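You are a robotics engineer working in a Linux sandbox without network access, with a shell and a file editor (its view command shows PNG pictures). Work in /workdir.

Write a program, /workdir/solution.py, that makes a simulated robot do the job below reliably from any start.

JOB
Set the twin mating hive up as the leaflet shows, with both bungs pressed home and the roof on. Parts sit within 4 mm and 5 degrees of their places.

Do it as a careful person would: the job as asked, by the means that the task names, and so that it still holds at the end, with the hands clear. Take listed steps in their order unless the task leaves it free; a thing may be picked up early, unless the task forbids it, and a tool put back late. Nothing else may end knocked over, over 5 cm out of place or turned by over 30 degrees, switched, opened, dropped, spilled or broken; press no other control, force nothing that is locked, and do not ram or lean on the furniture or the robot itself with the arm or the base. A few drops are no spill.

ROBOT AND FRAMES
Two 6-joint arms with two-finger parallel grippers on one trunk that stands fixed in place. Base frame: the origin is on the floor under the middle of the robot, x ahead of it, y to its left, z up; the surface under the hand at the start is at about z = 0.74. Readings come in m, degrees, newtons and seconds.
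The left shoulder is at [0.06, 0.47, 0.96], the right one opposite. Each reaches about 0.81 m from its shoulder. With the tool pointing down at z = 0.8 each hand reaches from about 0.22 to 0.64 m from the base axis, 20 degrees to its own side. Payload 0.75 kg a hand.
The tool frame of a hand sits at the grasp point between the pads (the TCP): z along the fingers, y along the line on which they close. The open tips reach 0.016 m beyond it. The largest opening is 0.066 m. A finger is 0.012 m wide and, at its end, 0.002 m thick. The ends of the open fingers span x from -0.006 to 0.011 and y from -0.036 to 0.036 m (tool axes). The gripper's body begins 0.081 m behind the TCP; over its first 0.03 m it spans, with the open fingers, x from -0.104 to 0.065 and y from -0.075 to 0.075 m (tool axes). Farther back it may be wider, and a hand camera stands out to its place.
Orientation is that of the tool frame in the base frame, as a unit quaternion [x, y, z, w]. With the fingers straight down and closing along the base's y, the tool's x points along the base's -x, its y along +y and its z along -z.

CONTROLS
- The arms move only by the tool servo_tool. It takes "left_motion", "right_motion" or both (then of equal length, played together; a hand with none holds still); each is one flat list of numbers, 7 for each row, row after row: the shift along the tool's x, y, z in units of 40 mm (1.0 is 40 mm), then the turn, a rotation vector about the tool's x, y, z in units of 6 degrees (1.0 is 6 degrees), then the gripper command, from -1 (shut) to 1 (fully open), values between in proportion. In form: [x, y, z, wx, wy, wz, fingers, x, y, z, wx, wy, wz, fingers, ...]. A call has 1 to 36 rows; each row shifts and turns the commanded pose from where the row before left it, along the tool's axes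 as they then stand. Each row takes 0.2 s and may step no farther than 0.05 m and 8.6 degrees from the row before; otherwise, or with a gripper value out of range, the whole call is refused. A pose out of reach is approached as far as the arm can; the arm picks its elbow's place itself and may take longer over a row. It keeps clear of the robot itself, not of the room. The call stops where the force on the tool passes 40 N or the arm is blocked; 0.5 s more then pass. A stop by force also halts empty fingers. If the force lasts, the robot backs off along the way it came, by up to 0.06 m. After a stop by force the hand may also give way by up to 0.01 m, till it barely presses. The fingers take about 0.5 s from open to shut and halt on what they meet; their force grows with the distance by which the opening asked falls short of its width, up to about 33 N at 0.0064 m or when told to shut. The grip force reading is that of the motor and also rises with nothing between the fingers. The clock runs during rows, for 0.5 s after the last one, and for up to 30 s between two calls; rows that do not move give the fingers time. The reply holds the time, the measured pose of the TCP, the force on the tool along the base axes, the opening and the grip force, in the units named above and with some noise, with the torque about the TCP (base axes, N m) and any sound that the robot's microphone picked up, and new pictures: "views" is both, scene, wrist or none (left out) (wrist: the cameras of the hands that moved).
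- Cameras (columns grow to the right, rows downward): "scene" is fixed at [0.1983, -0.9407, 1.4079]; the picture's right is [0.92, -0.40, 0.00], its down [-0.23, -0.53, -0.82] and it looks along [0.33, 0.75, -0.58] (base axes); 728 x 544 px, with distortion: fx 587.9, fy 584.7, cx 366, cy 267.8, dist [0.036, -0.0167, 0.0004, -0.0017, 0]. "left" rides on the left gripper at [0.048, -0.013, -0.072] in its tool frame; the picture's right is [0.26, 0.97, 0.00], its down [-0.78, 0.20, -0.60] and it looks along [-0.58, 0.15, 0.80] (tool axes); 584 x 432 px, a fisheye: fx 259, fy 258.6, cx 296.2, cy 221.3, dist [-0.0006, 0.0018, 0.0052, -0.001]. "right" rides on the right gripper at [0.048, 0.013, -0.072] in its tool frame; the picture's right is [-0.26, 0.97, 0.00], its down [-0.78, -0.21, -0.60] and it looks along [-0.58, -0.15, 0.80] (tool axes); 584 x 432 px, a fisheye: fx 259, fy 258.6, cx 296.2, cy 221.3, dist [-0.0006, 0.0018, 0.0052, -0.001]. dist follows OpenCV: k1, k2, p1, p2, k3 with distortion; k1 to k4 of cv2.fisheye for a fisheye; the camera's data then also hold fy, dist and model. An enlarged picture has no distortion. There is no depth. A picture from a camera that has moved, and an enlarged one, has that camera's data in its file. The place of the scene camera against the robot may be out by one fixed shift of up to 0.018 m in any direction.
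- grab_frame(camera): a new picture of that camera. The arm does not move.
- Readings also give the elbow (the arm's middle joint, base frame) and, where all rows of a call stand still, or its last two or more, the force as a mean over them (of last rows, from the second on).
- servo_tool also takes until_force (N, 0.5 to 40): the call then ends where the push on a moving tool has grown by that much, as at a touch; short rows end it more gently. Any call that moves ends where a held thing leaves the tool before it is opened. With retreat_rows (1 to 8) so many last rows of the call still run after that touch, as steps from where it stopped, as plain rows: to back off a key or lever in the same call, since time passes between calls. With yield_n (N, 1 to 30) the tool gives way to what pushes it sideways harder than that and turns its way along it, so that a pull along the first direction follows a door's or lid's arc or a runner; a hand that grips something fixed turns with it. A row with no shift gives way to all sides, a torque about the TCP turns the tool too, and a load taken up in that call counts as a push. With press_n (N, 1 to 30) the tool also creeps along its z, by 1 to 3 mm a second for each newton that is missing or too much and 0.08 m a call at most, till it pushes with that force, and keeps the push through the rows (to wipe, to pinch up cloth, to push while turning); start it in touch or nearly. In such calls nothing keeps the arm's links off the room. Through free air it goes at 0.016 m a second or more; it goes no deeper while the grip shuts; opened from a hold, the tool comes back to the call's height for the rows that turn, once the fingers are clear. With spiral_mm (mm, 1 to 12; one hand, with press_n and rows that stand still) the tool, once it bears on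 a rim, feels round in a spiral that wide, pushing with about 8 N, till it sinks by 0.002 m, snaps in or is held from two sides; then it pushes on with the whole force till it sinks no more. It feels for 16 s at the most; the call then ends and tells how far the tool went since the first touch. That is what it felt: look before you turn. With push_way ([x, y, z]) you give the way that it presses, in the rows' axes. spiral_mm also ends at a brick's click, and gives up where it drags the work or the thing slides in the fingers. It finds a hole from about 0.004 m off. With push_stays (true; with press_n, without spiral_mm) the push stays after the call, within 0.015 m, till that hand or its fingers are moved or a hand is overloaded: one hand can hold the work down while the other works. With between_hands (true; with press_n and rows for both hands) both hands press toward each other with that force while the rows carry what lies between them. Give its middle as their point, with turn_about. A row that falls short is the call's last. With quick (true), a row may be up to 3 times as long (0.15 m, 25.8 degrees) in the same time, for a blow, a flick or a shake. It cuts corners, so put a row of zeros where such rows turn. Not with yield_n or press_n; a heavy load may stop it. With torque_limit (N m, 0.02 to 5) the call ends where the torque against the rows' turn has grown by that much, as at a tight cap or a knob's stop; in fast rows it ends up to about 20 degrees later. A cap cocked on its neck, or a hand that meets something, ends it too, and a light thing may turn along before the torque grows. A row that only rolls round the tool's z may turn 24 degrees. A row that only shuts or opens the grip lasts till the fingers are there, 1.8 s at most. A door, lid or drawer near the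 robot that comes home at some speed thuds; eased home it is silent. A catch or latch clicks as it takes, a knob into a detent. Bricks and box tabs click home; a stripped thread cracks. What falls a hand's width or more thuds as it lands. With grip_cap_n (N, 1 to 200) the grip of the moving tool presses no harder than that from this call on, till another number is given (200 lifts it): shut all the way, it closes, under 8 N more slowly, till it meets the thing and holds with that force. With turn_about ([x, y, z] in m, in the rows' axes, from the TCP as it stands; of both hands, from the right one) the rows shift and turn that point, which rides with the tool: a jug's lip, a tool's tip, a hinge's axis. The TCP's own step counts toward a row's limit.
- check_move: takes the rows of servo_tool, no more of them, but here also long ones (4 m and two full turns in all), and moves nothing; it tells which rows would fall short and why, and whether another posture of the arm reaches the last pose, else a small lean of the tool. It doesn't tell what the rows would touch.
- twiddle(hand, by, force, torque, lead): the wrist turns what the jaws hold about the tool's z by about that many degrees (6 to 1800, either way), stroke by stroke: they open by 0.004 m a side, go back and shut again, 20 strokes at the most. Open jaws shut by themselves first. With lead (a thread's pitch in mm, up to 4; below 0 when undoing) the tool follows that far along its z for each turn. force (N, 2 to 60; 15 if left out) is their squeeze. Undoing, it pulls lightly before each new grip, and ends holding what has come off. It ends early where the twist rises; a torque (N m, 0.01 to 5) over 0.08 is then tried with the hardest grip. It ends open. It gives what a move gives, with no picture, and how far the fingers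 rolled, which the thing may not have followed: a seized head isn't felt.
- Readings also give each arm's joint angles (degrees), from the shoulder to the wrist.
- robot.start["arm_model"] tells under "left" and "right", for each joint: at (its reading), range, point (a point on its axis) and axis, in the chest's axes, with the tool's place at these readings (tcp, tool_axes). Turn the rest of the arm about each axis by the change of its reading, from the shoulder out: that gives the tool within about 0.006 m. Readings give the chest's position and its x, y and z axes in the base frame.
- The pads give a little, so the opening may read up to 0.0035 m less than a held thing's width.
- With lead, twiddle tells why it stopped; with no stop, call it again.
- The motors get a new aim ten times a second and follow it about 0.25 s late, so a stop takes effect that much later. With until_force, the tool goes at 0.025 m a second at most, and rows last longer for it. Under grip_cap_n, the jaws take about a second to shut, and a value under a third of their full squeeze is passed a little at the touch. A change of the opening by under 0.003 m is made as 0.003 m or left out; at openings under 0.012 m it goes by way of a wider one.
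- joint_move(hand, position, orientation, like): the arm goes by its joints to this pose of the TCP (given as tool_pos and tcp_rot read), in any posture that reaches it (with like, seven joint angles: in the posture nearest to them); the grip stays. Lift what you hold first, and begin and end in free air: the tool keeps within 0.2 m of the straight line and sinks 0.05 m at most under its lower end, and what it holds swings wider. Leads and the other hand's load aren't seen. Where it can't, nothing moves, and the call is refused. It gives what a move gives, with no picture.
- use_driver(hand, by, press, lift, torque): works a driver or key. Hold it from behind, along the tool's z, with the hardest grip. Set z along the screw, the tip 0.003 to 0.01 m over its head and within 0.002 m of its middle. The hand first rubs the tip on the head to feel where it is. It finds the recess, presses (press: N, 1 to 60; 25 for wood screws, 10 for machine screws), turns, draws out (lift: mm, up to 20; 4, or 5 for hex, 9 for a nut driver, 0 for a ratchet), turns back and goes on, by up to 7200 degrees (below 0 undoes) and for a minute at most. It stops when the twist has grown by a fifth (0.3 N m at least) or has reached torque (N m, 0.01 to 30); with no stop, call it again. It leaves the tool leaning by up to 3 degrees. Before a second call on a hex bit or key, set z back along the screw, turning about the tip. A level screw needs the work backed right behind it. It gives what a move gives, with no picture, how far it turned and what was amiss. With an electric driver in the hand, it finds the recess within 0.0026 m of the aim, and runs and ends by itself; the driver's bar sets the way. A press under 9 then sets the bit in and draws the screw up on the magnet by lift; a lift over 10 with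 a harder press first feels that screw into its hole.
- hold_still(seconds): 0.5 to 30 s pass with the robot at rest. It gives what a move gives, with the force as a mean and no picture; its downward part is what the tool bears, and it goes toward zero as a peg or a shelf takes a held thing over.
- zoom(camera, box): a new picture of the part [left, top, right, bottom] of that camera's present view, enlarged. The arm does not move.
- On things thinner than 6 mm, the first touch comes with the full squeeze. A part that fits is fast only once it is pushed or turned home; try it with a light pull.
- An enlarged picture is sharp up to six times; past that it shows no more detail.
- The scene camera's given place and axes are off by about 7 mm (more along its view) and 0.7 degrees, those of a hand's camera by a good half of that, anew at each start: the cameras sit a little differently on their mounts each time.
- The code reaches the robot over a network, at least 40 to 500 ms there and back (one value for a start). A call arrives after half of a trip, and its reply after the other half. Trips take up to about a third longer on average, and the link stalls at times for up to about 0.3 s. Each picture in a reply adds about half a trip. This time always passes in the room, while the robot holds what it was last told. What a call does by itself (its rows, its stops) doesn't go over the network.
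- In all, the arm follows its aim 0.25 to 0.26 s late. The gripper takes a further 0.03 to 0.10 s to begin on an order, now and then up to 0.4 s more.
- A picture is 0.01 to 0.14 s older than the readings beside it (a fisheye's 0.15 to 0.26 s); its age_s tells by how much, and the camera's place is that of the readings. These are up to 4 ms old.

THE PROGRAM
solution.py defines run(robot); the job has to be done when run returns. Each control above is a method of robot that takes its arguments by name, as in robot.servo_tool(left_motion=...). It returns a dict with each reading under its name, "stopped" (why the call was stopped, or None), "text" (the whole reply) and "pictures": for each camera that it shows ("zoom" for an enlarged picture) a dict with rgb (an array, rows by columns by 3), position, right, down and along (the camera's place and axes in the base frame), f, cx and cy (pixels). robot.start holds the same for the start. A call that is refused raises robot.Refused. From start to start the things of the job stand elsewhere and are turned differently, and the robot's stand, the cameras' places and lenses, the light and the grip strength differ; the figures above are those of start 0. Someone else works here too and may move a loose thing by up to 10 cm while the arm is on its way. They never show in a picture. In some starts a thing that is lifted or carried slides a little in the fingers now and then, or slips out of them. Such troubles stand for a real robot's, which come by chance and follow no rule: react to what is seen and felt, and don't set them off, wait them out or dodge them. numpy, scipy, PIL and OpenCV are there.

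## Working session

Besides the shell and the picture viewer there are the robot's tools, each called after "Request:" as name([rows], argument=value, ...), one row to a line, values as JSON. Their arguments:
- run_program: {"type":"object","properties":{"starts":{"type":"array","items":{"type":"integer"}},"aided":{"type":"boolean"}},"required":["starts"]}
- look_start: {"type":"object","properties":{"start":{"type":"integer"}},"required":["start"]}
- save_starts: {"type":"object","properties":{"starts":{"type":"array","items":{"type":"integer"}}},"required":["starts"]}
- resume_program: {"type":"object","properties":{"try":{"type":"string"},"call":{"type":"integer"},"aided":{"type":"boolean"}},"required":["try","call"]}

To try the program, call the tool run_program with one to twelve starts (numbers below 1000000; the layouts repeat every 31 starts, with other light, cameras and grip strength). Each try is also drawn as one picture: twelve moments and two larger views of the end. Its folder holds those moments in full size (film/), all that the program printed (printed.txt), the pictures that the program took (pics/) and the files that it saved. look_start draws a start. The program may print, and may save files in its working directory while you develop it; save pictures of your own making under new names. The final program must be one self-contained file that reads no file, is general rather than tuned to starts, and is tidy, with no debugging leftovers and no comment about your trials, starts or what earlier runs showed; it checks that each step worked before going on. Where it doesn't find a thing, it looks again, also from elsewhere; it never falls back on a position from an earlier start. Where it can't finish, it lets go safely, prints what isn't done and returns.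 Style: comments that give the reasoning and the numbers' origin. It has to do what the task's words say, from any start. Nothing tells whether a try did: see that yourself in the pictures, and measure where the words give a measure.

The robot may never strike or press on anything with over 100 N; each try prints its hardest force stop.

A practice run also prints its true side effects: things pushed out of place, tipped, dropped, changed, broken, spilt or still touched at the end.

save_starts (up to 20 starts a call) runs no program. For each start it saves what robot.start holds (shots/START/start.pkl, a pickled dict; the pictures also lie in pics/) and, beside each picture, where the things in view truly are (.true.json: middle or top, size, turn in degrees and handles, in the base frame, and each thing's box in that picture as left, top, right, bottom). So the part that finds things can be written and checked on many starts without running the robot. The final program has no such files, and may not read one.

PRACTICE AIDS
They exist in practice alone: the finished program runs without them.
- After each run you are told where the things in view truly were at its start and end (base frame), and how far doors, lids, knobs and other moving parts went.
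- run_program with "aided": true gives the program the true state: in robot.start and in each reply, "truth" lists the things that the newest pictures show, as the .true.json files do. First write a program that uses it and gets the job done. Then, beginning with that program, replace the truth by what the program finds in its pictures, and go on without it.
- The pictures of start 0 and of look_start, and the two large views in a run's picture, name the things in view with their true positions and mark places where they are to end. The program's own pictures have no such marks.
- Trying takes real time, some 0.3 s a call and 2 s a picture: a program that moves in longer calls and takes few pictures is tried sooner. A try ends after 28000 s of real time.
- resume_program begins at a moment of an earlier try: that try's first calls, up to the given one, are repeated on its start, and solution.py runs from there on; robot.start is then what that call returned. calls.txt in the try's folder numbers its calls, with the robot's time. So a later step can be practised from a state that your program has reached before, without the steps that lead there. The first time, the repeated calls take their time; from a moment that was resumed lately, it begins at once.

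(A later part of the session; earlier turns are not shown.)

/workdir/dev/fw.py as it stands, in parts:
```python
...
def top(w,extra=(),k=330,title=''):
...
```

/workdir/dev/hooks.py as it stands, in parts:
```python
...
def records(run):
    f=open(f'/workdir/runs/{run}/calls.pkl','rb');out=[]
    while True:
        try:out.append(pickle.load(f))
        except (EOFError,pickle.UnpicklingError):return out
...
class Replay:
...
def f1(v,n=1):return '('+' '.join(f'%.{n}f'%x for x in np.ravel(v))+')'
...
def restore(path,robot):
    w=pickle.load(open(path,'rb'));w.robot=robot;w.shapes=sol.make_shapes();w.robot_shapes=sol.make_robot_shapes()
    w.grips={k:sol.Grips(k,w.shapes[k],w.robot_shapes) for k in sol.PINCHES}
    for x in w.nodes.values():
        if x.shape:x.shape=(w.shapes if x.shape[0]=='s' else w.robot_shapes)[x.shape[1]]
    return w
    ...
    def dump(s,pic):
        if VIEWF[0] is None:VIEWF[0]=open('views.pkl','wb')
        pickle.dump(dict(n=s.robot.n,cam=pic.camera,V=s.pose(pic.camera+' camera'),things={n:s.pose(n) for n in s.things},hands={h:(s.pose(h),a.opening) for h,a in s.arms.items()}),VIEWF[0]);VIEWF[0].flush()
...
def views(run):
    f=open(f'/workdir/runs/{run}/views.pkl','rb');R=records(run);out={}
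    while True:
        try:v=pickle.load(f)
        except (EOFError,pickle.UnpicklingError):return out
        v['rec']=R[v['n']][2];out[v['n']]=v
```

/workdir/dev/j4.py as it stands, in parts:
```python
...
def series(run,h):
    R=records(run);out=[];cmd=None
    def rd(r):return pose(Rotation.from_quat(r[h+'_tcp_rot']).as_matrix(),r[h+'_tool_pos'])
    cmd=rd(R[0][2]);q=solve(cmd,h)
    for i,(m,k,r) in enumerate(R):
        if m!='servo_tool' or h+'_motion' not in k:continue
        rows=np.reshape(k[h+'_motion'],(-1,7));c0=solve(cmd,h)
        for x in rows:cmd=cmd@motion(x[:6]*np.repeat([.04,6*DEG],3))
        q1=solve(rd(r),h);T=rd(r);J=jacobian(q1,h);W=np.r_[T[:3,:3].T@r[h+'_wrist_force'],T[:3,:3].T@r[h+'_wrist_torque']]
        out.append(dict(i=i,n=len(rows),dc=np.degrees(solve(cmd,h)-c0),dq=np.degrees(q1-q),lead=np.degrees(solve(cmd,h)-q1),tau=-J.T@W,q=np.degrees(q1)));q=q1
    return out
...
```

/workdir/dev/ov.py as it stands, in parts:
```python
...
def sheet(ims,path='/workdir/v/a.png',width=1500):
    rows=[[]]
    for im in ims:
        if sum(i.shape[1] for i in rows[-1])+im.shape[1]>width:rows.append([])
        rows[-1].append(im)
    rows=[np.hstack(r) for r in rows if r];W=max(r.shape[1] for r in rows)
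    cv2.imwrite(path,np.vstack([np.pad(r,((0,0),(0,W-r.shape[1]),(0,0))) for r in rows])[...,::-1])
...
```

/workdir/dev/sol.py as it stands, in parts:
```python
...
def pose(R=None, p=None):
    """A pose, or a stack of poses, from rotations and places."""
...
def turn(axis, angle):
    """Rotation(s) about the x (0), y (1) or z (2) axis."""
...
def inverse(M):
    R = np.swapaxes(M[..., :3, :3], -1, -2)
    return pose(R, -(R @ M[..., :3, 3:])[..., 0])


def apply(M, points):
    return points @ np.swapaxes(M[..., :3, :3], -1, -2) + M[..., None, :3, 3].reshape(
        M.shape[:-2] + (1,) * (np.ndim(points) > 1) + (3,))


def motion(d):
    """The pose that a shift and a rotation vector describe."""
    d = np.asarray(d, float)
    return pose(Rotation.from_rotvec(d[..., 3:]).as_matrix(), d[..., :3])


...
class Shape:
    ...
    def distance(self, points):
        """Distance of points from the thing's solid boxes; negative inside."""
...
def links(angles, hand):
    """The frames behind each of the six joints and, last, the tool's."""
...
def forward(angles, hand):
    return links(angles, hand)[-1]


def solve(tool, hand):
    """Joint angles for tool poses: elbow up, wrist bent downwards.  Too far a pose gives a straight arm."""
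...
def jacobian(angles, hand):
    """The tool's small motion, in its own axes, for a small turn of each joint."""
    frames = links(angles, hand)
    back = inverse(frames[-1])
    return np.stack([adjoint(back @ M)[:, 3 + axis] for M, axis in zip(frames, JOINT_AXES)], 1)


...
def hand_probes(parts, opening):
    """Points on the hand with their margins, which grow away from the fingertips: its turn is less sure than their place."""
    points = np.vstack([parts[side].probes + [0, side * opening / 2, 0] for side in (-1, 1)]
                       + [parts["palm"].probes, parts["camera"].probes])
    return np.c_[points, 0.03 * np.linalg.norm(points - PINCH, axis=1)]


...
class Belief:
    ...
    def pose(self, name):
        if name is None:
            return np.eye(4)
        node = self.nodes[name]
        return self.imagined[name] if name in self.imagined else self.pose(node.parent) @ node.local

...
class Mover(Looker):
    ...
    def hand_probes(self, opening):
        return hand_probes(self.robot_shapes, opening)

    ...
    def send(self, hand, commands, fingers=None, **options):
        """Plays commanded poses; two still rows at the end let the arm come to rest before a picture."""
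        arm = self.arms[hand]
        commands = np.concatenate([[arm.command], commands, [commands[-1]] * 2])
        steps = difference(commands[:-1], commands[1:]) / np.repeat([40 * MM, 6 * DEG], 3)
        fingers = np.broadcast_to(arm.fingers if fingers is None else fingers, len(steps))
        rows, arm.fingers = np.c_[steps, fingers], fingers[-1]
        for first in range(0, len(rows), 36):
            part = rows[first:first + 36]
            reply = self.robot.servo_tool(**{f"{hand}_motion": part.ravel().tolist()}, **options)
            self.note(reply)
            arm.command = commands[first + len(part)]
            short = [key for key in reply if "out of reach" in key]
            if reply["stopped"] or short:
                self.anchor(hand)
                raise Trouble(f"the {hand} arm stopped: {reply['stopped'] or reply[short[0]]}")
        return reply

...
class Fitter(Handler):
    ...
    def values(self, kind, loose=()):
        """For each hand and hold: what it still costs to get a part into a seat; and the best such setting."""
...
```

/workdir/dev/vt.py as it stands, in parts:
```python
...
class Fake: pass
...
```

```bash
cd /workdir && cat > dev/lg <<'E'
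#!/bin/bash
# lg RUN [extra filter]
grep -v "^   track\|^   find\|^ enter\|glide\|^   front${2:+\\|$2}" /workdir/runs/$1/log.txt | cut -c1-${W:-170}
E
chmod +x dev/lg; dev/lg 021_start7; echo; dev/lg 021_start0
```

```text
  travel #1 left miss(-2.3 -0.9 -0.8) 1.0 q(46 -20 110 -1 60 1) F(2 3 2) w66.0
  travel #2 right miss(-0.6 1.8 2.0) 1.0 q(-91 -21 110 1 60 -1) F(0 -5 1) w66.0
  travel #19 left miss(1.4 3.0 -1.5) 0.6 q(-27 -8 113 5 84 0) F(0 1 1) w66.0
  travel #21 left miss(-2.6 -1.6 -4.2) 0.6 q(-54 27 67 10 95 -1) F(-4 5 -2) w66.0
  travel #23 left miss(-0.6 -1.8 -0.5) 0.9 q(45 -20 110 -2 59 0) F(3 2 3) w66.0
  travel #24 right miss(0.3 -3.1 -1.8) 0.4 q(17 -6 110 5 86 -2) F(-1 -0 0) w66.0
  travel #26 right miss(-1.4 -0.7 -3.0) 0.8 q(46 24 72 -1 92 2) F(-5 -4 -1) w66.0
MISSING []
CHECKPOINT 27 surveyed
PLAN inf left
DRAWOUT slide 1
 TOUCH right slide 1 tilt43(-6.7 2.7 35.2)
  travel #30 right miss(2.0 0.9 -0.7) 0.6 q(15 59 53 42 37 -102) F(-6 -2 1) w0.0
    press(3,) swayFalse
      #35 moved(-0.2 5.7 -3.1) F(-5 -0 4)
    press(3,) swayTrue
      #36 moved(4.2 -71.1 -16.2) F(-8 -1 11)
 LOSE #38 slide 1 err(-15 46 -9) yaw-1 tilt64/90
NOW False (695.2 -174.2 742.1)(21.9 -0.1 64.4)
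SEEK ['slide 1']
  travel #43 right miss(-0.3 4.1 -0.6) 1.2 q(-90 -21 111 -0 60 4) F(-0 -4 2) w65.8
PLAN inf left
DRAWOUT slide 1
 TOUCH right slide 1 tilt38(13.9 2.2 26.3)
  travel #48 right miss(-3.2 -4.8 -13.0) 1.2 q(16 63 46 15 36 -16) F(-8 -1 3) w0.0
    press(3,) swayFalse
      #54 moved(0.7 -0.1 -0.7) F(-3 -5 6)
    press(3,) swayTrue
      #55 moved(-49.7 -16.4 -31.2) F(6 5 4)
 LOSE #57 slide 1 err(0 3 -1) yaw7 tilt87/90
NOW True (700.7 -217.4 755.7)(27.5 72.7 93.4)
CHECKPOINT 59 end
  travel #61 right miss(-9.2 5.7 5.2) 2.2 q(-92 -22 111 -0 60 3) F(-0 -4 0) w66.0
MEM 355.28

  travel #1 left miss(-1.6 -1.3 -4.3) 1.2 q(46 -20 111 -2 60 1) F(2 3 2) w66.0
  travel #2 right miss(-1.4 2.6 -2.5) 0.9 q(-71 -45 135 1 60 -1) F(2 -2 2) w66.0
  travel #17 left miss(2.3 3.0 -1.9) 0.5 q(-22 -10 114 -1 82 -2) F(0 0 1) w66.0
  travel #21 left miss(0.2 1.0 -2.6) 0.4 q(-53 21 76 5 88 -1) F(-4 6 -2) w66.0
  travel #25 left miss(-1.4 -2.1 -0.8) 1.2 q(47 -20 110 -4 61 5) F(2 2 2) w66.0
  travel #26 right miss(-1.1 -2.4 -2.8) 0.6 q(25 -20 128 -2 72 0) F(-2 -1 -1) w66.0
  travel #28 right miss(1.0 -1.8 -1.3) 0.4 q(42 22 72 3 92 -6) F(-4 -3 -2) w66.0
MISSING []
CHECKPOINT 29 step  real 144 cpu 40
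SITE 13 from (571.8 -149.6 740.0)(-178.2 0.0 0.0) to (391.8 -149.6 740.0)(-178.2 0.0 0.0) {'cover 2': np.int64(3)}
REACH #30 right cover 2 pinch(46 -20 18) w12 tilt30 err(-5 5 -0) yaw0 tilt0/0
  travel #32 right miss(1.2 2.3 2.4) 0.4 q(63 39 86 -11 82 -23) F(0 0 2) w38.1
 GRIP #37 cover 2 q(61 41 93 -12 73 -21) F(2 3 4) w11.1
CHECKPOINT 39 step  real 178 cpu 49
PUTDOWN right cover 2
  travel #40 right miss(-2.5 3.1 -8.3) 1.5 q(8 51 65 -30 57 -98) F(-7 -1 1) w11.1
    press(2,) swayFalse
      #44 moved(0.3 0.0 -5.6) F(-5 -1 4) off(-56.7 312.9 -113.8)(0.1 0.0 30.4) sd
 LETGO #44 q(9 55 64 -36 53 -91) F(-5 -1 4) w11.1
CHECKPOINT 48 step  real 207 cpu 50
SITE 13 from (570.4 -151.2 740.0)(-178.2 0.0 0.0) to (390.4 -151.2 740.0)(-178.2 0.0 0.0) {}
REACH #49 right hive pinch(20 -66 92) w12 tilt38 err(-7 7 1) yaw1 tilt0/0
  travel #51 right miss(-0.2 -2.3 2.9) 0.5 q(48 36 79 -38 44 -109) F(2 1 3) w38.1
 GRIP #56 hive q(45 44 73 -37 41 -110) F(-4 -3 2) w11.7
HAUL right 12
 hauled (392.0 -151.0 740.7)(-178.2 0.2 -0.1)err(-7 5 1) yaw1 tilt0/0
 LETGO #76 q(65 28 104 -55 43 -74) F(1 2 -7) w11.7
CHECKPOINT 80 step  real 291 cpu 58
SITE 1 from (391.0 -152.0 740.0)(-178.3 0.0 0.0) to (391.0 -152.0 740.0)(-178.3 0.0 0.0) {}
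CHECKPOINT 81 end
  travel #83 right miss(1.9 2.3 1.7) 0.9 q(-71 -45 134 3 60 -1) F(1 -2 2) w27.9
MEM 356.344
```

```bash
cd /workdir && dev/lg 021_start1 "travel" | tail -n +2; echo; dev/lg 021_start8 travel
```

```text
CHECKPOINT 34 step  real 150 cpu 38
SEEK ['bung 2']
CHECKPOINT 42 step  real 178 cpu 41
REACH #44 right cover 1 pinch(46 0 18) w12 tilt30 err(4 -2 -0) yaw-0 tilt0/0
 GRIP #52 cover 1 q(58 40 93 -10 75 -28) F(-2 -1 6) w11.1
CHECKPOINT 54 step  real 211 cpu 44
SET right cover 1 (-62 0 110) t=0
  watch #56 cover 1 off(1.6 -2.3 27.0)(-2.1 -0.8 0.6) sd(0.4 0.4 0.5)(0.2 0.2 0.2)
  watch #60 cover 1 off(0.5 -0.8 13.6)(0.2 -0.3 0.1) sd(0.2 0.3 0.4)(0.1 0.1 0.1)
    press(3,) swayFalse
      #62 moved(1.6 0.0 -2.1) F(-4 -3 6) off(-1.1 1.2 1.3)(0.3 0.2 -0.0) sd(0.4 0
  watch #64 cover 1 off(-1.2 1.0 1.1)(0.1 0.2 -0.1) sd(0.2 0.2 0.3)(0.1 0.1 0.1)
 LETGO #64 q(48 40 69 -23 55 -122) F(-4 -3 6) w11.1
  (before check off(-1.2 1.0 1.1)(0.1 0.2 -0.1) sd(1.5 1
 CHECK #69 cover 1 None off(-0.8 0.7 1.2)(-0.5 0.3 0.0) sd(0.2 0.2 0.3)(0.1 0.2 0.1)
CHECKPOINT 69 step  real 246 cpu 46
REACH #70 right cover 2 pinch(-46 20 18) w12 tilt23 err(3 -1 -0) yaw-0 tilt0/0
 GRIP #78 cover 2 q(62 38 94 24 30 140) F(-2 -5 1) w11.1
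CHECKPOINT 80 step  real 274 cpu 48
SET right cover 2 (62 0 110) t=0
  watch #83 cover 2 off(1.4 -1.2 32.2)(-0.3 0.2 -0.8) sd(1.3 1.2 1.2)(0.3 0.3 0.3)
  watch #87 cover 2 off(0.3 0.3 11.8)(0.5 -0.3 0.1) sd(0.6 0.6 0.8)(0.2 0.2 0.1)
    press(3,) swayFalse
      #89 moved(1.8 2.1 -2.5) F(-2 -1 8) off(-1.8 1.0 -0.7)(0.4 0.3 0.4) sd(0.7 0
  watch #91 cover 2 off(-2.0 1.4 -1.0)(0.3 0.2 0.3) sd(0.5 0.5 0.8)(0.1 0.2 0.1)
 LETGO #91 q(41 41 65 -13 60 -135) F(-2 -1 8) w11.1
  (before check off(-2.0 1.4 -1.0)(0.3 0.2 0.3) sd(1.6 1
 CHECK #96 cover 2 None off(-1.2 0.5 -0.1)(0.0 -0.1 0.3) sd(0.2 0.2 0.3)(0.1 0.1 0.1)
CHECKPOINT 96 step  real 318 cpu 49
REACH #97 right bung 1 pinch(0 -0 14) w35 tilt8 err(4 -2 0) tilt0/0
 GRIP #104 bung 1 q(23 27 114 -7 39 -104) F(-1 -0 0) w32.8
CHECKPOINT 106 step  real 341 cpu 52
SET right bung 1 (0 0 4) t=0
  watch #108 bung 1 off(3.5 1.1 28.9)(-0.9 -0.9 0.0) sd(0.3 0.2 0.5)(0.5 0.5 0.7)
  watch #114 bung 1 off(0.1 -0.2 14.1)(0.2 -0.3 0.0) sd(0.2 0.2 0.4)(0.4 0.4 0.6)
    press(3,) swayFalse
      #116 moved(0.8 0.6 -5.6) F(2 1 7) off(-1.0 0.9 0.2)(0.2 -0.1 0.0) sd(0.4 0
  watch #118 bung 1 off(-0.5 2.6 1.8)(4.4 -1.0 0.0) sd(1.1 1.2 1.3)(1.5 3.4 2.8)
 LETGO #118 q(35 39 66 2 71 -147) F(2 1 7) w32.8
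 TOUCH right bung 1 tilt6(0.0 0.0 19.0)
    press(30,) swayFalse
  NOTE #128 heard: snap
      #128 moved(1.3 1.5 -1.4) F(-9 -6 32)
  (before check off(-3.1 -4.1 -3.7)(-8.5 7.6 0.0) sd(1.2
 CHECK #132 bung 1 None off(-2.1 0.3 -0.6)(1.0 -0.9 0.0) sd(0.5 0.4 0.6)(0.5 0.5 0.6)
CHECKPOINT 132 step  real 408 cpu 55
DRAWOUT bung 2
TROUBLE #133 no hand can get at the bung 2
CHECKPOINT 137 step  real 427 cpu 61
DRAWOUT bung 2
 TOUCH right bung 2 tilt57(-12.4 8.8 22.0)
    press(3,) swayFalse
      #145 moved(1.6 -2.9 -7.7) F(-5 -3 5)
    press(3,) swayTrue
      #146 moved(-8.1 -28.4 -10.7) F(7 9 6)
 LOSE #148 bung 2 err(7 -4 -1) tilt0/0
CHECKPOINT 150 step  real 476 cpu 69
DRAWOUT bung 2
TROUBLE #151 no hand can get at the bung 2
CHECKPOINT 155 step  real 495 cpu 74
DRAWOUT bung 2
TROUBLE #156 no hand can get at the bung 2
RESULT no hand can get at the bung 2
CHECKPOINT 160 end
MEM 365.76

MISSING []
CHECKPOINT 33 step  real 148 cpu 43
REACH #34 right cover 2 pinch(46 0 18) w12 tilt30 err(-4 -1 0) yaw-0 tilt0/0
 GRIP #42 cover 2 q(43 35 106 50 30 84) F(-2 -3 1) w11.1
  NOTE #43 stopped in row 7 (right hand): the held thing left the tool; the commanded pose is now the measured one
  STOP #43 stopped in row 7 (right hand): the held thing left the tool; the commanded pose is now the measured one
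TROUBLE #43 the right arm stopped: stopped in row 7 (right hand): the held thing left the tool; the commanded pose is now the measured one
 LOSE #44 cover 2 err(-7 -1 25) yaw0 tilt0/0
CHECKPOINT 47 step  real 176 cpu 46
SEEK ['cover 2']
CHECKPOINT 51 step  real 187 cpu 47
REACH #52 left cover 2 pinch(-46 0 18) w12 tilt30 err(-4 0 -0) yaw-0 tilt0/0
 GRIP #61 cover 2 q(-57 53 69 -25 34 -135) F(-3 5 2) w11.1
CHECKPOINT 63 step  real 214 cpu 50
SET left cover 2 (-62 0 110) t=0
  NOTE #64 stopped in row 7 (left hand): the held thing left the tool; the commanded pose is now the measured one
  STOP #64 stopped in row 7 (left hand): the held thing left the tool; the commanded pose is now the measured one
TROUBLE #64 the left arm stopped: stopped in row 7 (left hand): the held thing left the tool; the commanded pose is now the measured one
 LOSE #65 cover 2 err(-25 15 42) yaw-12 tilt0/0
RESULT the left arm stopped: stopped in row 7 (left hand): the held thing left the tool; the commanded pose is now the measured one
CHECKPOINT 68 end
MEM 353.832
```

View /workdir/runs/021_start7/film.png

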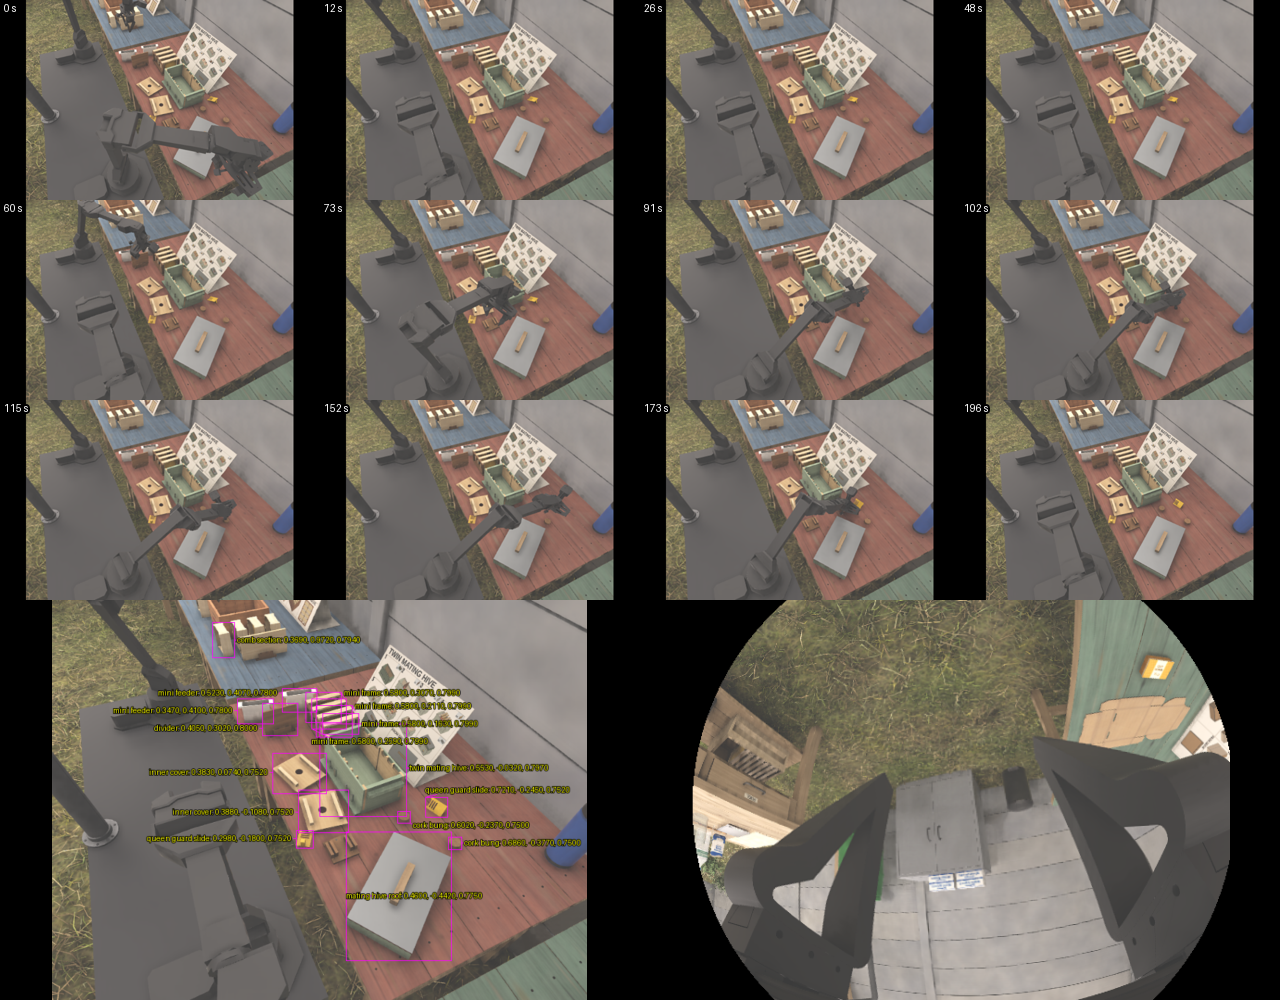

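```bash
cd /workdir && sed -n '/CHECKPOINT 33/,$p' runs/021_start8/log.txt | grep -v "^   find\|finger" | cut -c1-150 | grep -v "track.*\(frame\|feeder\|roof\|bung\|slide\|rack\|divider\|hive\|cover 1\)"; cat dev/ov.py; python - <<'E'
import sys;sys.path.insert(0,'/workdir/dev')
from hooks import *
for run,ns in (('021_start8',(42,43,61,62,64)),('021_start1',(52,53,78,79))):
    R=records(run)
    for n in ns:
        m,k,r=R[n];print(run,n,m,r.get('left_gripper_force'),r.get('right_gripper_force'),r.get('left_grip_width'),r.get('right_grip_width'),r.get('t'),[ (t['centre'],t['tilt']) for t in r['truth'] if 'cover' in t['name']])
E
```

```text
CHECKPOINT 33 step  real 148 cpu 43
   track #34 scene cover 2 True s0.74/0.78 n242 s0.75/0.77 n242 d (0.0 0.0 -0.1) (-0.0 0.0 -0.0)
REACH #34 right cover 2 pinch(46 0 18) w12 tilt30 err(-4 -1 0) yaw-0 tilt0/0
  travel #36 right miss(1.5 0.8 1.2) 0.3 q(40 27 110 45 34 88) F(4 2 -3) w38.0
   track #37 right cover 2 True s0.96/1.79 n450 d (-0.0 -0.3 0.2) (0.1 0.1 -0.0)
    glide #38 miss(-1.8 -1.3 -1.6) 0.3 F(-2 -3 3)
   track #39 right cover 2 True s0.98/1.81 n450 d (-0.1 -0.0 0.2) (-0.0 0.0 0.0)
    glide #40 miss(0.6 0.5 0.2) 0.5 F(-3 -3 2)
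    glide #41 miss(0.1 -0.5 0.3) 0.5 F(-2 -2 2)
 GRIP #42 cover 2 q(43 35 106 50 30 84) F(-2 -3 1) w11.1
  NOTE #43 stopped in row 7 (right hand): the held thing left the tool; the commanded pose is now the measured one
  STOP #43 stopped in row 7 (right hand): the held thing left the tool; the commanded pose is now the measured one
TROUBLE #43 the right arm stopped: stopped in row 7 (right hand): the held thing left the tool; the commanded pose is now the measured one
 LOSE #44 cover 2 err(-7 -1 25) yaw0 tilt0/0
    glide #46 miss(0.6 0.1 -6.3) 0.7 F(2 3 -3)
    glide #47 miss(0.9 -0.5 -5.6) 0.4 F(4 3 -3)
CHECKPOINT 47 step  real 176 cpu 46
SEEK ['cover 2']
  travel #49 right miss(1.5 1.0 -4.9) 0.9 q(-89 -20 110 -2 60 1) F(0 -4 -0) w10.0
 enter cover 2 (308.1 -88.9 740.0)(-175.5 0.0 0.0) err(-4 0 -0) yaw-1 tilt0/0
CHECKPOINT 51 step  real 187 cpu 47
   track #52 scene cover 2 True s0.74/0.74 n249 s0.75/0.76 n249 d (-0.0 0.0 -0.0) (-0.0 -0.0 0.0)
REACH #52 left cover 2 pinch(-46 0 18) w12 tilt30 err(-4 0 -0) yaw-0 tilt0/0
  travel #55 left miss(-2.6 5.4 -11.7) 1.1 q(-55 44 78 -26 35 -133) F(-4 4 0) w38.0
   track #56 left cover 2 True s0.98/1.94 n450 d (0.0 0.9 0.5) (0.1 -0.1 0.1)
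    glide #57 miss(0.3 2.5 -0.9) 0.7 F(-3 4 1)
   track #58 left cover 2 True s0.98/1.87 n450 d (-0.0 0.0 -0.2) (0.0 0.0 0.0)
    glide #59 miss(0.5 -1.0 0.5) 0.7 F(-2 3 2)
    glide #60 miss(1.2 -0.1 -0.5) 0.2 F(-3 5 2)
 GRIP #61 cover 2 q(-57 53 69 -25 34 -135) F(-3 5 2) w11.1
    glide #62 miss(-2.0 1.3 -7.0) 0.8 F(3 -4 -4)
   track #63 left cover 2 True s0.96/1.73 n450 d (0.2 0.8 -0.2) (0.3 0.3 0.4)
CHECKPOINT 63 step  real 214 cpu 50
SET left cover 2 (-62 0 110) t=0
  NOTE #64 stopped in row 7 (left hand): the held thing left the tool; the commanded pose is now the measured one
  STOP #64 stopped in row 7 (left hand): the held thing left the tool; the commanded pose is now the measured one
TROUBLE #64 the left arm stopped: stopped in row 7 (left hand): the held thing left the tool; the commanded pose is now the measured one
 LOSE #65 cover 2 err(-25 15 42) yaw-12 tilt0/0
    glide #67 miss(-2.4 0.9 -10.9) 1.0 F(4 -5 -2)
    glide #68 miss(-2.1 0.1 -10.7) 1.0 F(4 -5 -3)
RESULT the left arm stopped: stopped in row 7 (left hand): the held thing left the tool; the commanded pose is now the measured one
CHECKPOINT 68 end
  travel #70 left miss(-2.8 0.8 -5.0) 1.4 q(47 -19 110 -3 60 1) F(2 2 1) w10.0
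MEM 353.832
"""overlay: ov.py run n [n...]  -> v/a.png"""
import sys;sys.path.insert(0,'/workdir/dev')
from vt import *
from hooks import *
def overlay(v,size=584,lines=True):
    d=decode(v['rec'])['pictures']['zoom'];pic=Picture(d,v['cam']);k=size/d['rgb'].shape[0]
    im=cv2.resize(np.clip(d['rgb']*1.2,0,255).astype(np.uint8),None,fx=k,fy=k,interpolation=cv2.INTER_AREA if k<1 else cv2.INTER_CUBIC)
    bodies=[(SH[kind_of(n)],M) for n,M in v['things'].items()]+[b for T,w in v['hands'].values() for b in fingers(T,w)]
    for sh,M in bodies if lines else []:
        P=apply(inverse(v['V'])@M,sh.points);P=P[P[:,2]>.02];u=pic.project(P);ok=pic.inside(u);P,u=P[ok],u[ok]
        if not len(P):continue
        dd=np.max([trace(bodies,v['V'],pic.rays(u+e))[0] for e in([.02,.01],[-.02,-.01],[.01,-.02],[-.01,.02])],0)
        u=np.rint((u[dd>P[:,2]-.0004]+.5)*k-.5).astype(int);im[u[:,1],u[:,0]]=(0,255,255)
    cv2.putText(im,f"{v['n']} {v['cam']}",(4,14),0,.5,(255,255,255),1);return im
def sheet(ims,path='/workdir/v/a.png',width=1500):
    rows=[[]]
    for im in ims:
        if sum(i.shape[1] for i in rows[-1])+im.shape[1]>width:rows.append([])
        rows[-1].append(im)
    rows=[np.hstack(r) for r in rows if r];W=max(r.shape[1] for r in rows)
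    cv2.imwrite(path,np.vstack([np.pad(r,((0,0),(0,W-r.shape[1]),(0,0))) for r in rows])[...,::-1])
if __name__=='__main__':
    V=views(sys.argv[1]);size=int(os.environ.get('S',480))
    sheet([overlay(V[min(V,key=lambda n:abs(n-int(a.rstrip('r'))))],size,not a.endswith('r')) for a in sys.argv[2:]])
021_start8 42 servo_tool 0.0 33.6 0.066 0.0111 102.5 [([0.328, 0.08, 0.752], 0), ([0.31, -0.09, 0.752], 0)]
021_start8 43 servo_tool 0.0 25.7 0.066 0.0 104.9 [([0.328, 0.08, 0.752], 0), ([0.312, -0.089, 0.752], 0)]
021_start8 61 servo_tool 32.4 0.0 0.0111 0.01 143.2 [([0.328, 0.08, 0.752], 0), ([0.313, -0.09, 0.752], 0)]
021_start8 62 servo_tool 33.2 0.1 0.0111 0.01 145.2 [([0.328, 0.08, 0.752], 0), ([0.312, -0.088, 0.77], 0)]
021_start8 64 servo_tool 25.2 0.1 0.0 0.01 147.9 [([0.328, 0.08, 0.752], 0), ([0.3, -0.075, 0.752], 0)]
021_start1 52 servo_tool 0.1 29.5 0.0659 0.0111 148.8 [([0.308, -0.001, 0.752], 0), ([0.332, -0.182, 0.752], 0)]
021_start1 53 servo_tool 0.1 28.5 0.0659 0.0111 151.0 [([0.308, -0.001, 0.752], 0), ([0.331, -0.184, 0.773], 0)]
021_start1 78 servo_tool 0.0 29.0 0.0659 0.0111 203.0 [([0.309, 0.0, 0.752], 0), ([0.504, -0.025, 0.862], 0)]
021_start1 79 servo_tool 0.0 29.1 0.0659 0.0111 205.1 [([0.309, -0.001, 0.773], 0), ([0.504, -0.025, 0.862], 0)]
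```

```bash
cd /workdir/dev && cat > cpv.py <<'E'
"""cpv.py run:cp ...  top views of checkpoints"""
from fw import *
from ov import sheet
def load(run,n):
    R=Fake();R.n=0;R.truth=None;R.Refused=Trouble;return restore(f'/workdir/runs/{run}/cp/{n}.pkl',R)
if __name__=='__main__':
    sheet([top(load(*a.split(':')),k=int(os.environ.get('K',500)),title=a) for a in sys.argv[1:]],width=1500)
E
OMP_NUM_THREADS=1 python cpv.py 021_start1:132 021_start7:27; cp ../v/a.png ../v/b.png; S=370 python ov.py 021_start7 31 38 49 57
```

```text
(no output)
```

View /workdir/v/b.png

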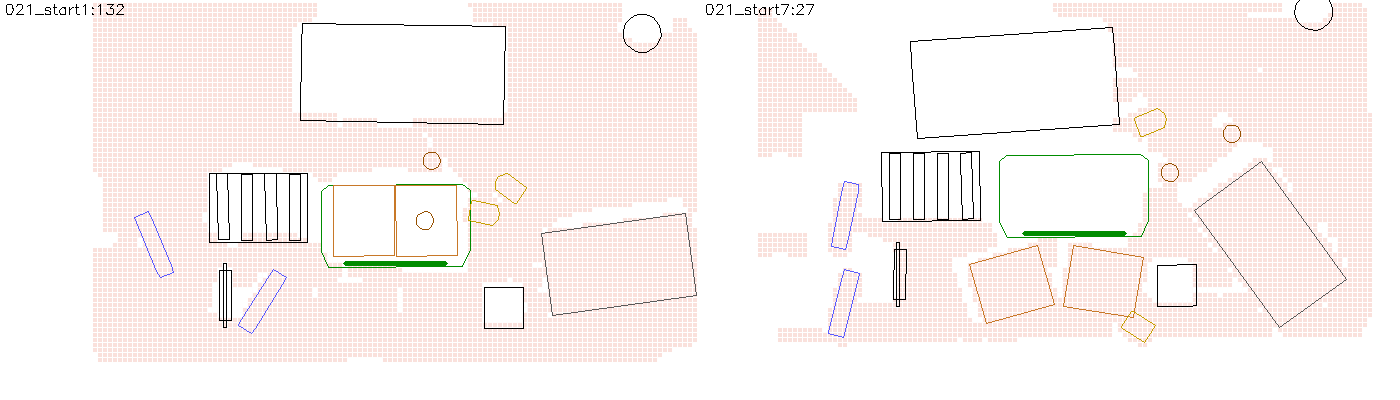

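View /workdir/v/a.png

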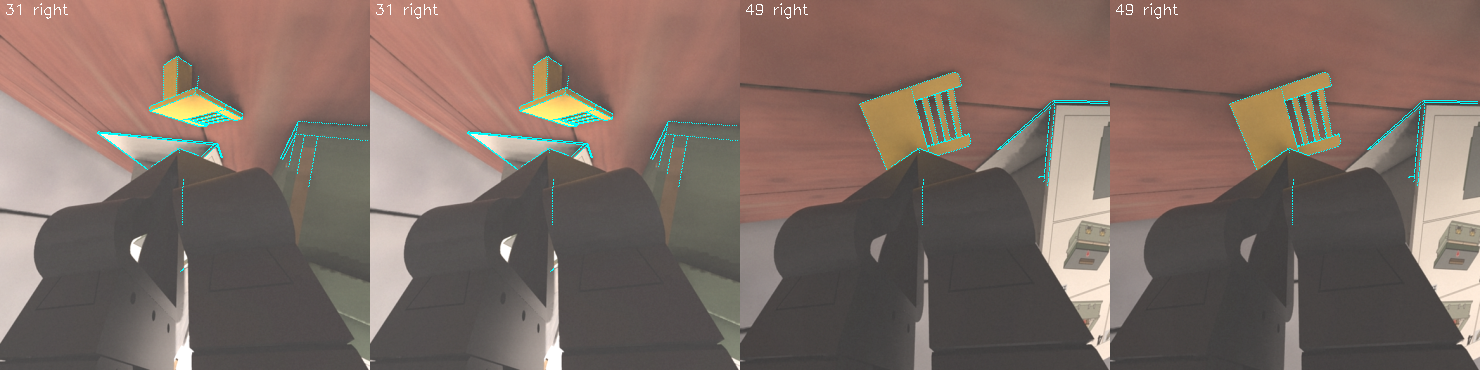

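```bash
cd /workdir/dev && cat > th.py <<'E'
"""th.py run [from to]: truth changes by call"""
import sys
from hooks import *
R=records(sys.argv[1]);a,b=(int(x) for x in (sys.argv[2:4] or (0,1e9)));last={}
for n,(m,k,r) in enumerate(R):
    for t in r.get('truth') or []:
        c=np.array(t['centre']);L=last.setdefault(t['name'],[])
        d=[np.linalg.norm(c-x) for x in L]
        if not d or min(d)>.0025:
            if d and a<=n<=b and 'comb' not in t['name']:print(n,m,t['name'],t['centre'],t['yaw'],t['tilt'])
            L.append(c)
E
python th.py 021_start7; sed -n '/DRAWOUT/,/LOSE/p' ../runs/021_start7/log.txt | head -14| cut -c1-150; python - <<'E'
from cpv import *
V=views('021_start7');R=records('021_start7');w=load('021_start7',27)
for n in range(29,39):
    m,k,r=R[n]
    if 'right_tool_pos' in r:
        T=pose(Rotation.from_quat(r['right_tcp_rot']).as_matrix(),r['right_tool_pos']);v=V[31];E=inverse(pose(Rotation.from_quat(R[30][2]['right_tcp_rot']).as_matrix(),R[30][2]['right_tool_pos']))@v['hands']['right'][0]
        P=w.hand_probes(0);X=apply(inverse(w.pose('hive'))@T@E,P[:,:3]);d=SH['hive'].distance(X);i=d.argmin()
        print(n,f1(T[:3,3]*1000,0),r['right_wrist_force'],'hive gap %.1f'%(d[i]*1000),f1(P[i]*1000,0),f1(X[i]*1000,0))
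E
```

```text
0 start mini frame [0.58, 0.259, 0.799] 0.0 0
0 start mini frame [0.58, 0.211, 0.799] 0.0 0
0 start mini frame [0.58, 0.163, 0.799] 0.0 0
0 start mini feeder [0.347, 0.41, 0.78] -14.0 0
0 start queen guard slide [0.706, -0.206, 0.744] 22.0 64
0 start inner cover [0.388, -0.108, 0.752] -9.0 0
0 start cork bung [0.684, -0.367, 0.749] -35.0 0
36 servo_tool queen guard slide [0.721, -0.248, 0.752] 23.0 90
42 servo_tool cork bung [0.686, -0.377, 0.75] -34.0 0
48 servo_tool queen guard slide [0.723, -0.246, 0.751] 28.0 85
51 servo_tool twin mating hive [0.556, -0.04, 0.797] -90.0 0
52 servo_tool twin mating hive [0.554, -0.037, 0.797] -90.0 0
55 servo_tool twin mating hive [0.553, -0.032, 0.797] -90.0 0
57 servo_tool cork bung [0.602, -0.237, 0.75] -59.0 0
DRAWOUT slide 1
 TOUCH right slide 1 tilt43(-6.7 2.7 35.2)
  travel #30 right miss(2.0 0.9 -0.7) 0.6 q(15 59 53 42 37 -102) F(-6 -2 1) w0.0
   track #31 right slide 1 True s0.75/1.01 n333 s0.74/1.01 n333 d (-1.2 -0.8 0.1) (-0.2 -0.1 -0.2)
    glide #32 miss(-1.9 2.7 1.3) 0.5 F(1 1 2)
    glide #33 miss(-1.2 -0.4 -2.1) 0.2 F(-5 -0 2)
    glide #34 miss(-0.0 1.2 1.9) 0.2 F(-6 -1 2)
    press(3,) swayFalse
      #35 moved(-0.2 5.7 -3.1) F(-5 -0 4)
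    press(3,) swayTrue
      #36 moved(4.2 -71.1 -16.2) F(-8 -1 11)
    glide #37 miss(-6.1 -6.1 -29.7) 2.3 F(8 1 -4)
 LOSE #38 slide 1 err(-15 46 -9) yaw-1 tilt64/90
DRAWOUT slide 1
29 (698 -217 807) [-6.6, -1.6, 1.4] hive gap 16.0 (-35 77 -75 4) (165 18 99)
30 (698 -217 807) [-5.9, -1.9, 1.1] hive gap 15.9 (-35 77 -75 4) (165 18 99)
32 (693 -216 787) [0.6, 0.9, 1.9] hive gap 13.3 (-68 25 -81 4) (144 50 124)
33 (694 -219 785) [-4.6, -0.4, 2.2] hive gap 13.5 (-68 25 -81 4) (145 51 122)
34 (695 -218 778) [-6.0, -1.2, 2.4] hive gap 9.9 (-87 25 -81 4) (128 49 125)
35 (695 -212 775) [-4.9, -0.1, 4.3] hive gap 5.5 (-68 25 -81 4) (139 51 112)
36 (699 -284 759) [-8.5, -1.4, 10.6] hive gap 33.0 (-106 25 -81 4) (179 46 114)
37 (693 -289 760) [8.1, 1.3, -4.5] hive gap 37.8 (-106 25 -81 4) (183 44 117)
38 (700 -295 776) [7.6, -0.3, 2.7] hive gap 50.9 (-106 25 -81 4) (189 50 132)
```

```bash
cd /workdir/dev && cat > k1.py <<'E'
"""joint lead (command - reading) against the joint torques from the force reading"""
from fw import *
def P(r,h):return pose(Rotation.from_quat(r[h+'_tcp_rot']).as_matrix(),r[h+'_tool_pos'])
def torques(r,h):
    T=P(r,h);q=solve(T,h);R=T[:3,:3];w=np.r_[np.array(r.get(h+'_mean force') or r[h+'_wrist_force'])@R,np.array(r[h+'_wrist_torque'])@R]
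    return q,jacobian(q,h).T@w
def series(run):
    out=[];C={};prev={}
    for n,(m,k,r) in enumerate(records(run)):
        if 'left_tool_pos' not in r:continue
        for h in HANDS:
            if h not in C:C[h]=P(r,h);prev[h]=None;continue
            rows=k.get(h+'_motion')
            if rows is None:continue
            for row in np.reshape(rows,(-1,7)):C[h]=C[h]@motion(row[:6]*np.repeat([.04,6*DEG],3))
            q,tau=torques(r,h)
            if r['stopped'] or 'press_n' in k or any('out of reach' in x for x in r):
                prev[h]=None;C[h]=P(r,h);bad=True;out.append(None);continue
            out.append((run,n,h,q,tau,solve(C[h],h)-q,len(rows)//7))
    return out
if __name__=='__main__':
    D=[]
    for run in ['021_start0','021_start1','021_start7','021_start8','018_start13','018_start12','014_start10','017_start8','017_start13']:
        S=series(run);last={};fresh=True
        for x in S:
            if x is None:last={};fresh=False;continue
            if x[2] in last:D.append((last[x[2]],x,fresh))
            last[x[2]]=x
    pickle.dump(D,open('k1.pkl','wb'));print(len(D))
    def grav(q):
        return np.array([np.sin(q[1]+.196),np.sin(q[1]+q[2]),forward(q,'left')[:3,2]@turn(2,q[0])[:,0]])
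    for j in range(6):
        A=np.array([np.r_[b[4][j]-a[4][j],grav(b[3])-grav(a[3])] for a,b,f in D]);y=np.degrees([b[5][j]-a[5][j] for a,b,f in D])
        ok=abs(y)<5
        for _ in range(3):c=np.linalg.lstsq(A[ok],y[ok],rcond=None)[0];e=y-A@c;ok=abs(e)<3*e[ok].std()
        print(j,'coef',f1(c,3),'sd y %.3f resid %.3f'%(y[ok].std(),e[ok].std()),ok.mean().round(2),'tau range',f1(np.percentile([b[4][j] for a,b,f in D],[2,16,50,84,98]),2))
E
OMP_NUM_THREADS=1 python k1.py
```

```text
472
0 coef (-0.032 0.170 0.472 -0.217) sd y 0.233 resid 0.221 0.97 tau range (-1.31 -0.42 -0.03 0.23 1.11)
1 coef (-0.547 0.714 0.743 -0.902) sd y 0.955 resid 0.769 0.98 tau range (-2.23 -0.58 0.06 0.78 1.53)
2 coef (-0.197 0.515 -0.696 -0.397) sd y 0.463 resid 0.365 0.97 tau range (-2.38 -1.41 -0.48 1.21 1.91)
3 coef (-0.531 -0.436 -0.904 0.515) sd y 0.475 resid 0.431 0.96 tau range (-0.62 -0.11 -0.00 0.09 0.23)
4 coef (-0.030 -0.124 0.075 -0.385) sd y 0.336 resid 0.325 0.98 tau range (-1.86 -1.16 -0.12 0.81 1.50)
5 coef (0.065 0.135 0.316 -0.442) sd y 0.399 resid 0.382 0.96 tau range (-0.08 -0.03 -0.00 0.03 0.06)
```

```bash
cd /workdir/dev && cat > k2.py <<'E'
from fw import *
from k1 import P
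D=pickle.load(open('k1.pkl','rb'));RR={r:records(r) for r in {a[0] for a,b,f in D}}
for R in RR.values():
    for m,k,r in R:r.pop('pictures',0)
def feats(x):
    r=RR[x[0]][x[1]][2];h=x[2];T=P(r,h);q=x[3];R=T[:3,:3];J=jacobian(q,h)
    F=np.array(r.get(h+'_mean force') or r[h+'_wrist_force'])@R;M=np.array(r[h+'_wrist_torque'])@R
    g=[np.sin(q[1]+.196),np.sin(q[1]+q[2]),T[:3,2]@turn(2,q[0])[:,0]]
    return np.r_[J[:3].T@F,J[3:].T@M,g]
A=np.array([feats(b)-feats(a) for a,b,f in D]);Y=np.degrees([b[5]-a[5] for a,b,f in D]);N=np.array([b[6] for a,b,f in D])
for j in range(6):
    for cols in ([j,6+j],[1,2,4,7,12,13,14] if j in(1,2,4) else [0,3,5,6,9,11],list(range(15))):
        y=Y[:,j];ok=abs(y)<5
        for _ in range(3):c=np.linalg.lstsq(A[ok][:,cols],y[ok],rcond=None)[0];e=y-A[:,cols]@c;ok=abs(e)<3*e[ok].std()
        print(j,f1(c,2),'sd %.2f -> %.2f'%(y[ok].std(),e[ok].std()),'short %.2f'%e[ok&(N<9)].std())
E
OMP_NUM_THREADS=1 python k2.py; python - <<'E'
import sys;sys.path.insert(0,'/workdir/dev')
from hooks import *
print(records('021_start1')[128][2]['text'][:1500])
E
```

```text
0 (-0.02 0.48) sd 0.23 -> 0.23 short 0.17
0 (-0.02 -0.12 -0.00 0.65 -0.31 0.59) sd 0.22 -> 0.22 short 0.17
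0 (-0.07 -0.02 -0.09 -0.43 0.08 -0.00 0.58 -0.34 -0.34 -0.28 0.39 0.50 0.24 0.35 -0.21) sd 0.24 -> 0.21 short 0.17
1 (-0.58 -1.99) sd 0.97 -> 0.84 short 0.73
1 (-0.65 0.37 0.26 -0.17 -0.45 -1.13 -0.57) sd 0.93 -> 0.39 short 0.33
1 (0.12 -0.65 0.35 0.33 0.26 -0.00 0.65 -0.29 -0.29 0.05 0.27 0.10 -0.40 -1.03 -0.55) sd 0.92 -> 0.37 short 0.31
2 (-0.15 -0.63) sd 0.46 -> 0.41 short 0.36
2 (0.06 -0.45 0.33 -0.70 0.48 -0.69 -0.36) sd 0.47 -> 0.37 short 0.34
2 (-0.03 0.06 -0.46 0.22 0.36 0.00 0.59 -0.02 -0.02 0.95 -0.68 -0.18 0.46 -0.55 -0.37) sd 0.47 -> 0.36 short 0.33
3 (-0.49 -0.50) sd 0.46 -> 0.45 short 0.28
3 (-0.01 -0.49 -0.00 -0.19 -0.16 -1.26) sd 0.48 -> 0.47 short 0.28
3 (-0.03 -0.01 -0.03 -0.46 0.05 0.00 -0.51 0.34 0.34 -0.35 -0.35 -1.35 -0.47 -1.02 0.48) sd 0.48 -> 0.42 short 0.29
4 (-0.03 -0.89) sd 0.33 -> 0.30 short 0.28
4 (0.03 0.03 -0.05 -0.75 -0.16 -0.11 -0.18) sd 0.34 -> 0.30 short 0.29
4 (0.01 0.00 0.05 -0.05 -0.09 -0.00 -0.55 -0.24 -0.24 -0.74 -0.28 0.12 -0.14 -0.17 -0.17) sd 0.33 -> 0.29 short 0.27
5 (0.00 0.06) sd 0.40 -> 0.40 short 0.33
5 (-0.02 -0.06 -0.00 0.05 -0.50 0.53) sd 0.40 -> 0.40 short 0.34
5 (0.00 0.02 0.00 0.00 -0.03 -0.00 0.07 0.04 0.04 -0.47 -0.03 0.55 0.10 0.33 -0.46) sd 0.40 -> 0.38 short 0.33
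t: 293.5
left_tool_pos: [0.3036, 0.7202, 1.0876]
left_tcp_rot: [-0.356, 0.897, 0.094, 0.243]
left_wrist_force: [0.6, -0.3, -0.8]
left_mean force: [-0.09, -0.08, -0.02]
left_wrist_torque: [0.02, 0.01, -0.02]
left_grip_width: 0.0659
left_gripper_force: 0.1
left_joint angles: [-47.0, -20.9, 0.0, 111.1, 2.4, 59.6, -4.4]
left_elbow: [0.025, 0.432, 1.2621]
right_tool_pos: [0.5025, -0.1511, 0.8932]
right_tcp_rot: [0.998, 0.052, -0.034, -0.021]
right_wrist_force: [-8.8, -6.4, 31.9]
right_mean force: [-6.76, -5.14, 28.01]
right_wrist_torque: [-0.32, 0.19, -0.04]
right_grip_width: 0.0
right_gripper_force: 23.4
right_joint angles: [34.3, 45.2, 0.0, 51.8, 4.1, 85.0, -152.0]
right_elbow: [0.2711, -0.326, 1.1288]
right joints allow a turn about the tool's z of: [320.0, -20.0]
chest position: [-0.001, -0.0001, 0.9599]
chest axes: [[1.0, 0.0, 0.0009], [0.0, 1.0, 0.0001], [-0.0009, -0.0001, 1.0]]
heard: snap
```

```bash
cd /workdir/dev && cat > k3.py <<'E'
from fw import *
D=pickle.load(open('k1.pkl','rb'))
def g(q):
    F=links(q,'left');out=turn(2,q[0])[:,0];o=F[1][:3,3]
    e,w,t=[(F[i][:3,3]-o)@out for i in(2,4,6)];return np.array([e,w-e,t-w])
state={};rows=[]
for a,b,f in D:
    key=(a[0],a[2]);sa=state.get((key,a[1]),np.zeros(6));dq=np.degrees(b[3]-a[3])
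    sb=np.where(abs(dq)>.6,np.sign(dq),np.where(abs(dq)<.08,sa,0));state[key,b[1]]=sb
    rows.append((sa,sb,g(a[3]),g(b[3]),np.degrees(b[5]-a[5]),b[6],a[0],dq))
for j in (0,1,2,4):
    R=[r for r in rows if r[0][j] and r[1][j]];y=np.array([r[4][j] for r in R])
    for nm,ft in (('f',lambda s,G:[s]),('f+sag',lambda s,G:[s,*G]),('f+fg+sag',lambda s,G:[s,s*G[2-j if j==0 else 0:].sum() if j<2 else s*G[j//2:].sum(),*G])):
        A=np.array([np.subtract(ft(r[1][j],r[3]),ft(r[0][j],r[2])) for r in R]);ok=abs(y)<5
        for _ in range(3):c=np.linalg.lstsq(A[ok],y[ok],rcond=None)[0];e=y-A@c;ok=abs(e)<3*e[ok].std()
        N=np.array([r[5] for r in R]);print(j,nm,len(y),f1(c,2),'sd %.2f -> %.2f'%(y.std(),e.std()),'short %.2f long %.2f'%(e[N<9].std(),e[N>12].std()))
E
OMP_NUM_THREADS=1 python k3.py; grep -h "travel" ../runs/021_*/log.txt ../runs/018*/log.txt | awk -F'[()]' '{split($2,m," ");split($4,q," ");print int(q[3]/15)*15,m[3]}' | sort -n | awk '{n[$1]++;s[$1]+=$2;v[$1]+=$2*$2}END{for(k in n)printf "elbow %d n%d mean %.1f sd %.1f\n",k,n[k],s[k]/n[k],sqrt(v[k]/n[k]-(s[k]/n[k])^2)}' | sort -k2n
```

```text
0 f 212 (-0.03) sd 0.38 -> 0.38 short 0.24 long 0.52
0 f+sag 212 (-0.00 0.72 -0.34 -1.01) sd 0.38 -> 0.38 short 0.23 long 0.54
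0 f+fg+sag 212 (0.01 -0.26 0.70 -0.53 -1.06) sd 0.38 -> 0.38 short 0.23 long 0.54
1 f 232 (0.68) sd 1.02 -> 0.65 short 0.49 long 0.82
1 f+sag 232 (0.77 -2.00 -1.17 -2.37) sd 1.02 -> 0.61 short 0.50 long 0.73
1 f+fg+sag 232 (0.63 0.26 -1.91 -0.94 -2.57) sd 1.02 -> 0.60 short 0.49 long 0.73
2 f 228 (0.15) sd 0.51 -> 0.48 short 0.42 long 0.60
2 f+sag 228 (0.25 1.88 -0.54 -0.08) sd 0.51 -> 0.45 short 0.41 long 0.55
2 f+fg+sag 228 (0.55 -0.94 1.82 0.07 -0.11) sd 0.51 -> 0.45 short 0.41 long 0.54
4 f 224 (0.12) sd 0.39 -> 0.36 short 0.32 long 0.39
4 f+sag 224 (0.10 -0.43 -2.17 -0.90) sd 0.39 -> 0.36 short 0.32 long 0.38
4 f+fg+sag 224 (0.11 -0.17 -0.41 -2.21 -0.86) sd 0.39 -> 0.36 short 0.32 long 0.38
elbow 30 n1 mean -1.1 sd 0.0
elbow 45 n6 mean -5.5 sd 6.4
elbow 60 n15 mean -4.1 sd 2.9
elbow 75 n9 mean -2.4 sd 4.8
elbow 90 n12 mean -10.8 sd 6.1
elbow 105 n36 mean -2.8 sd 3.7
elbow 120 n5 mean -0.6 sd 2.3
elbow 135 n2 mean -1.9 sd 0.6
```

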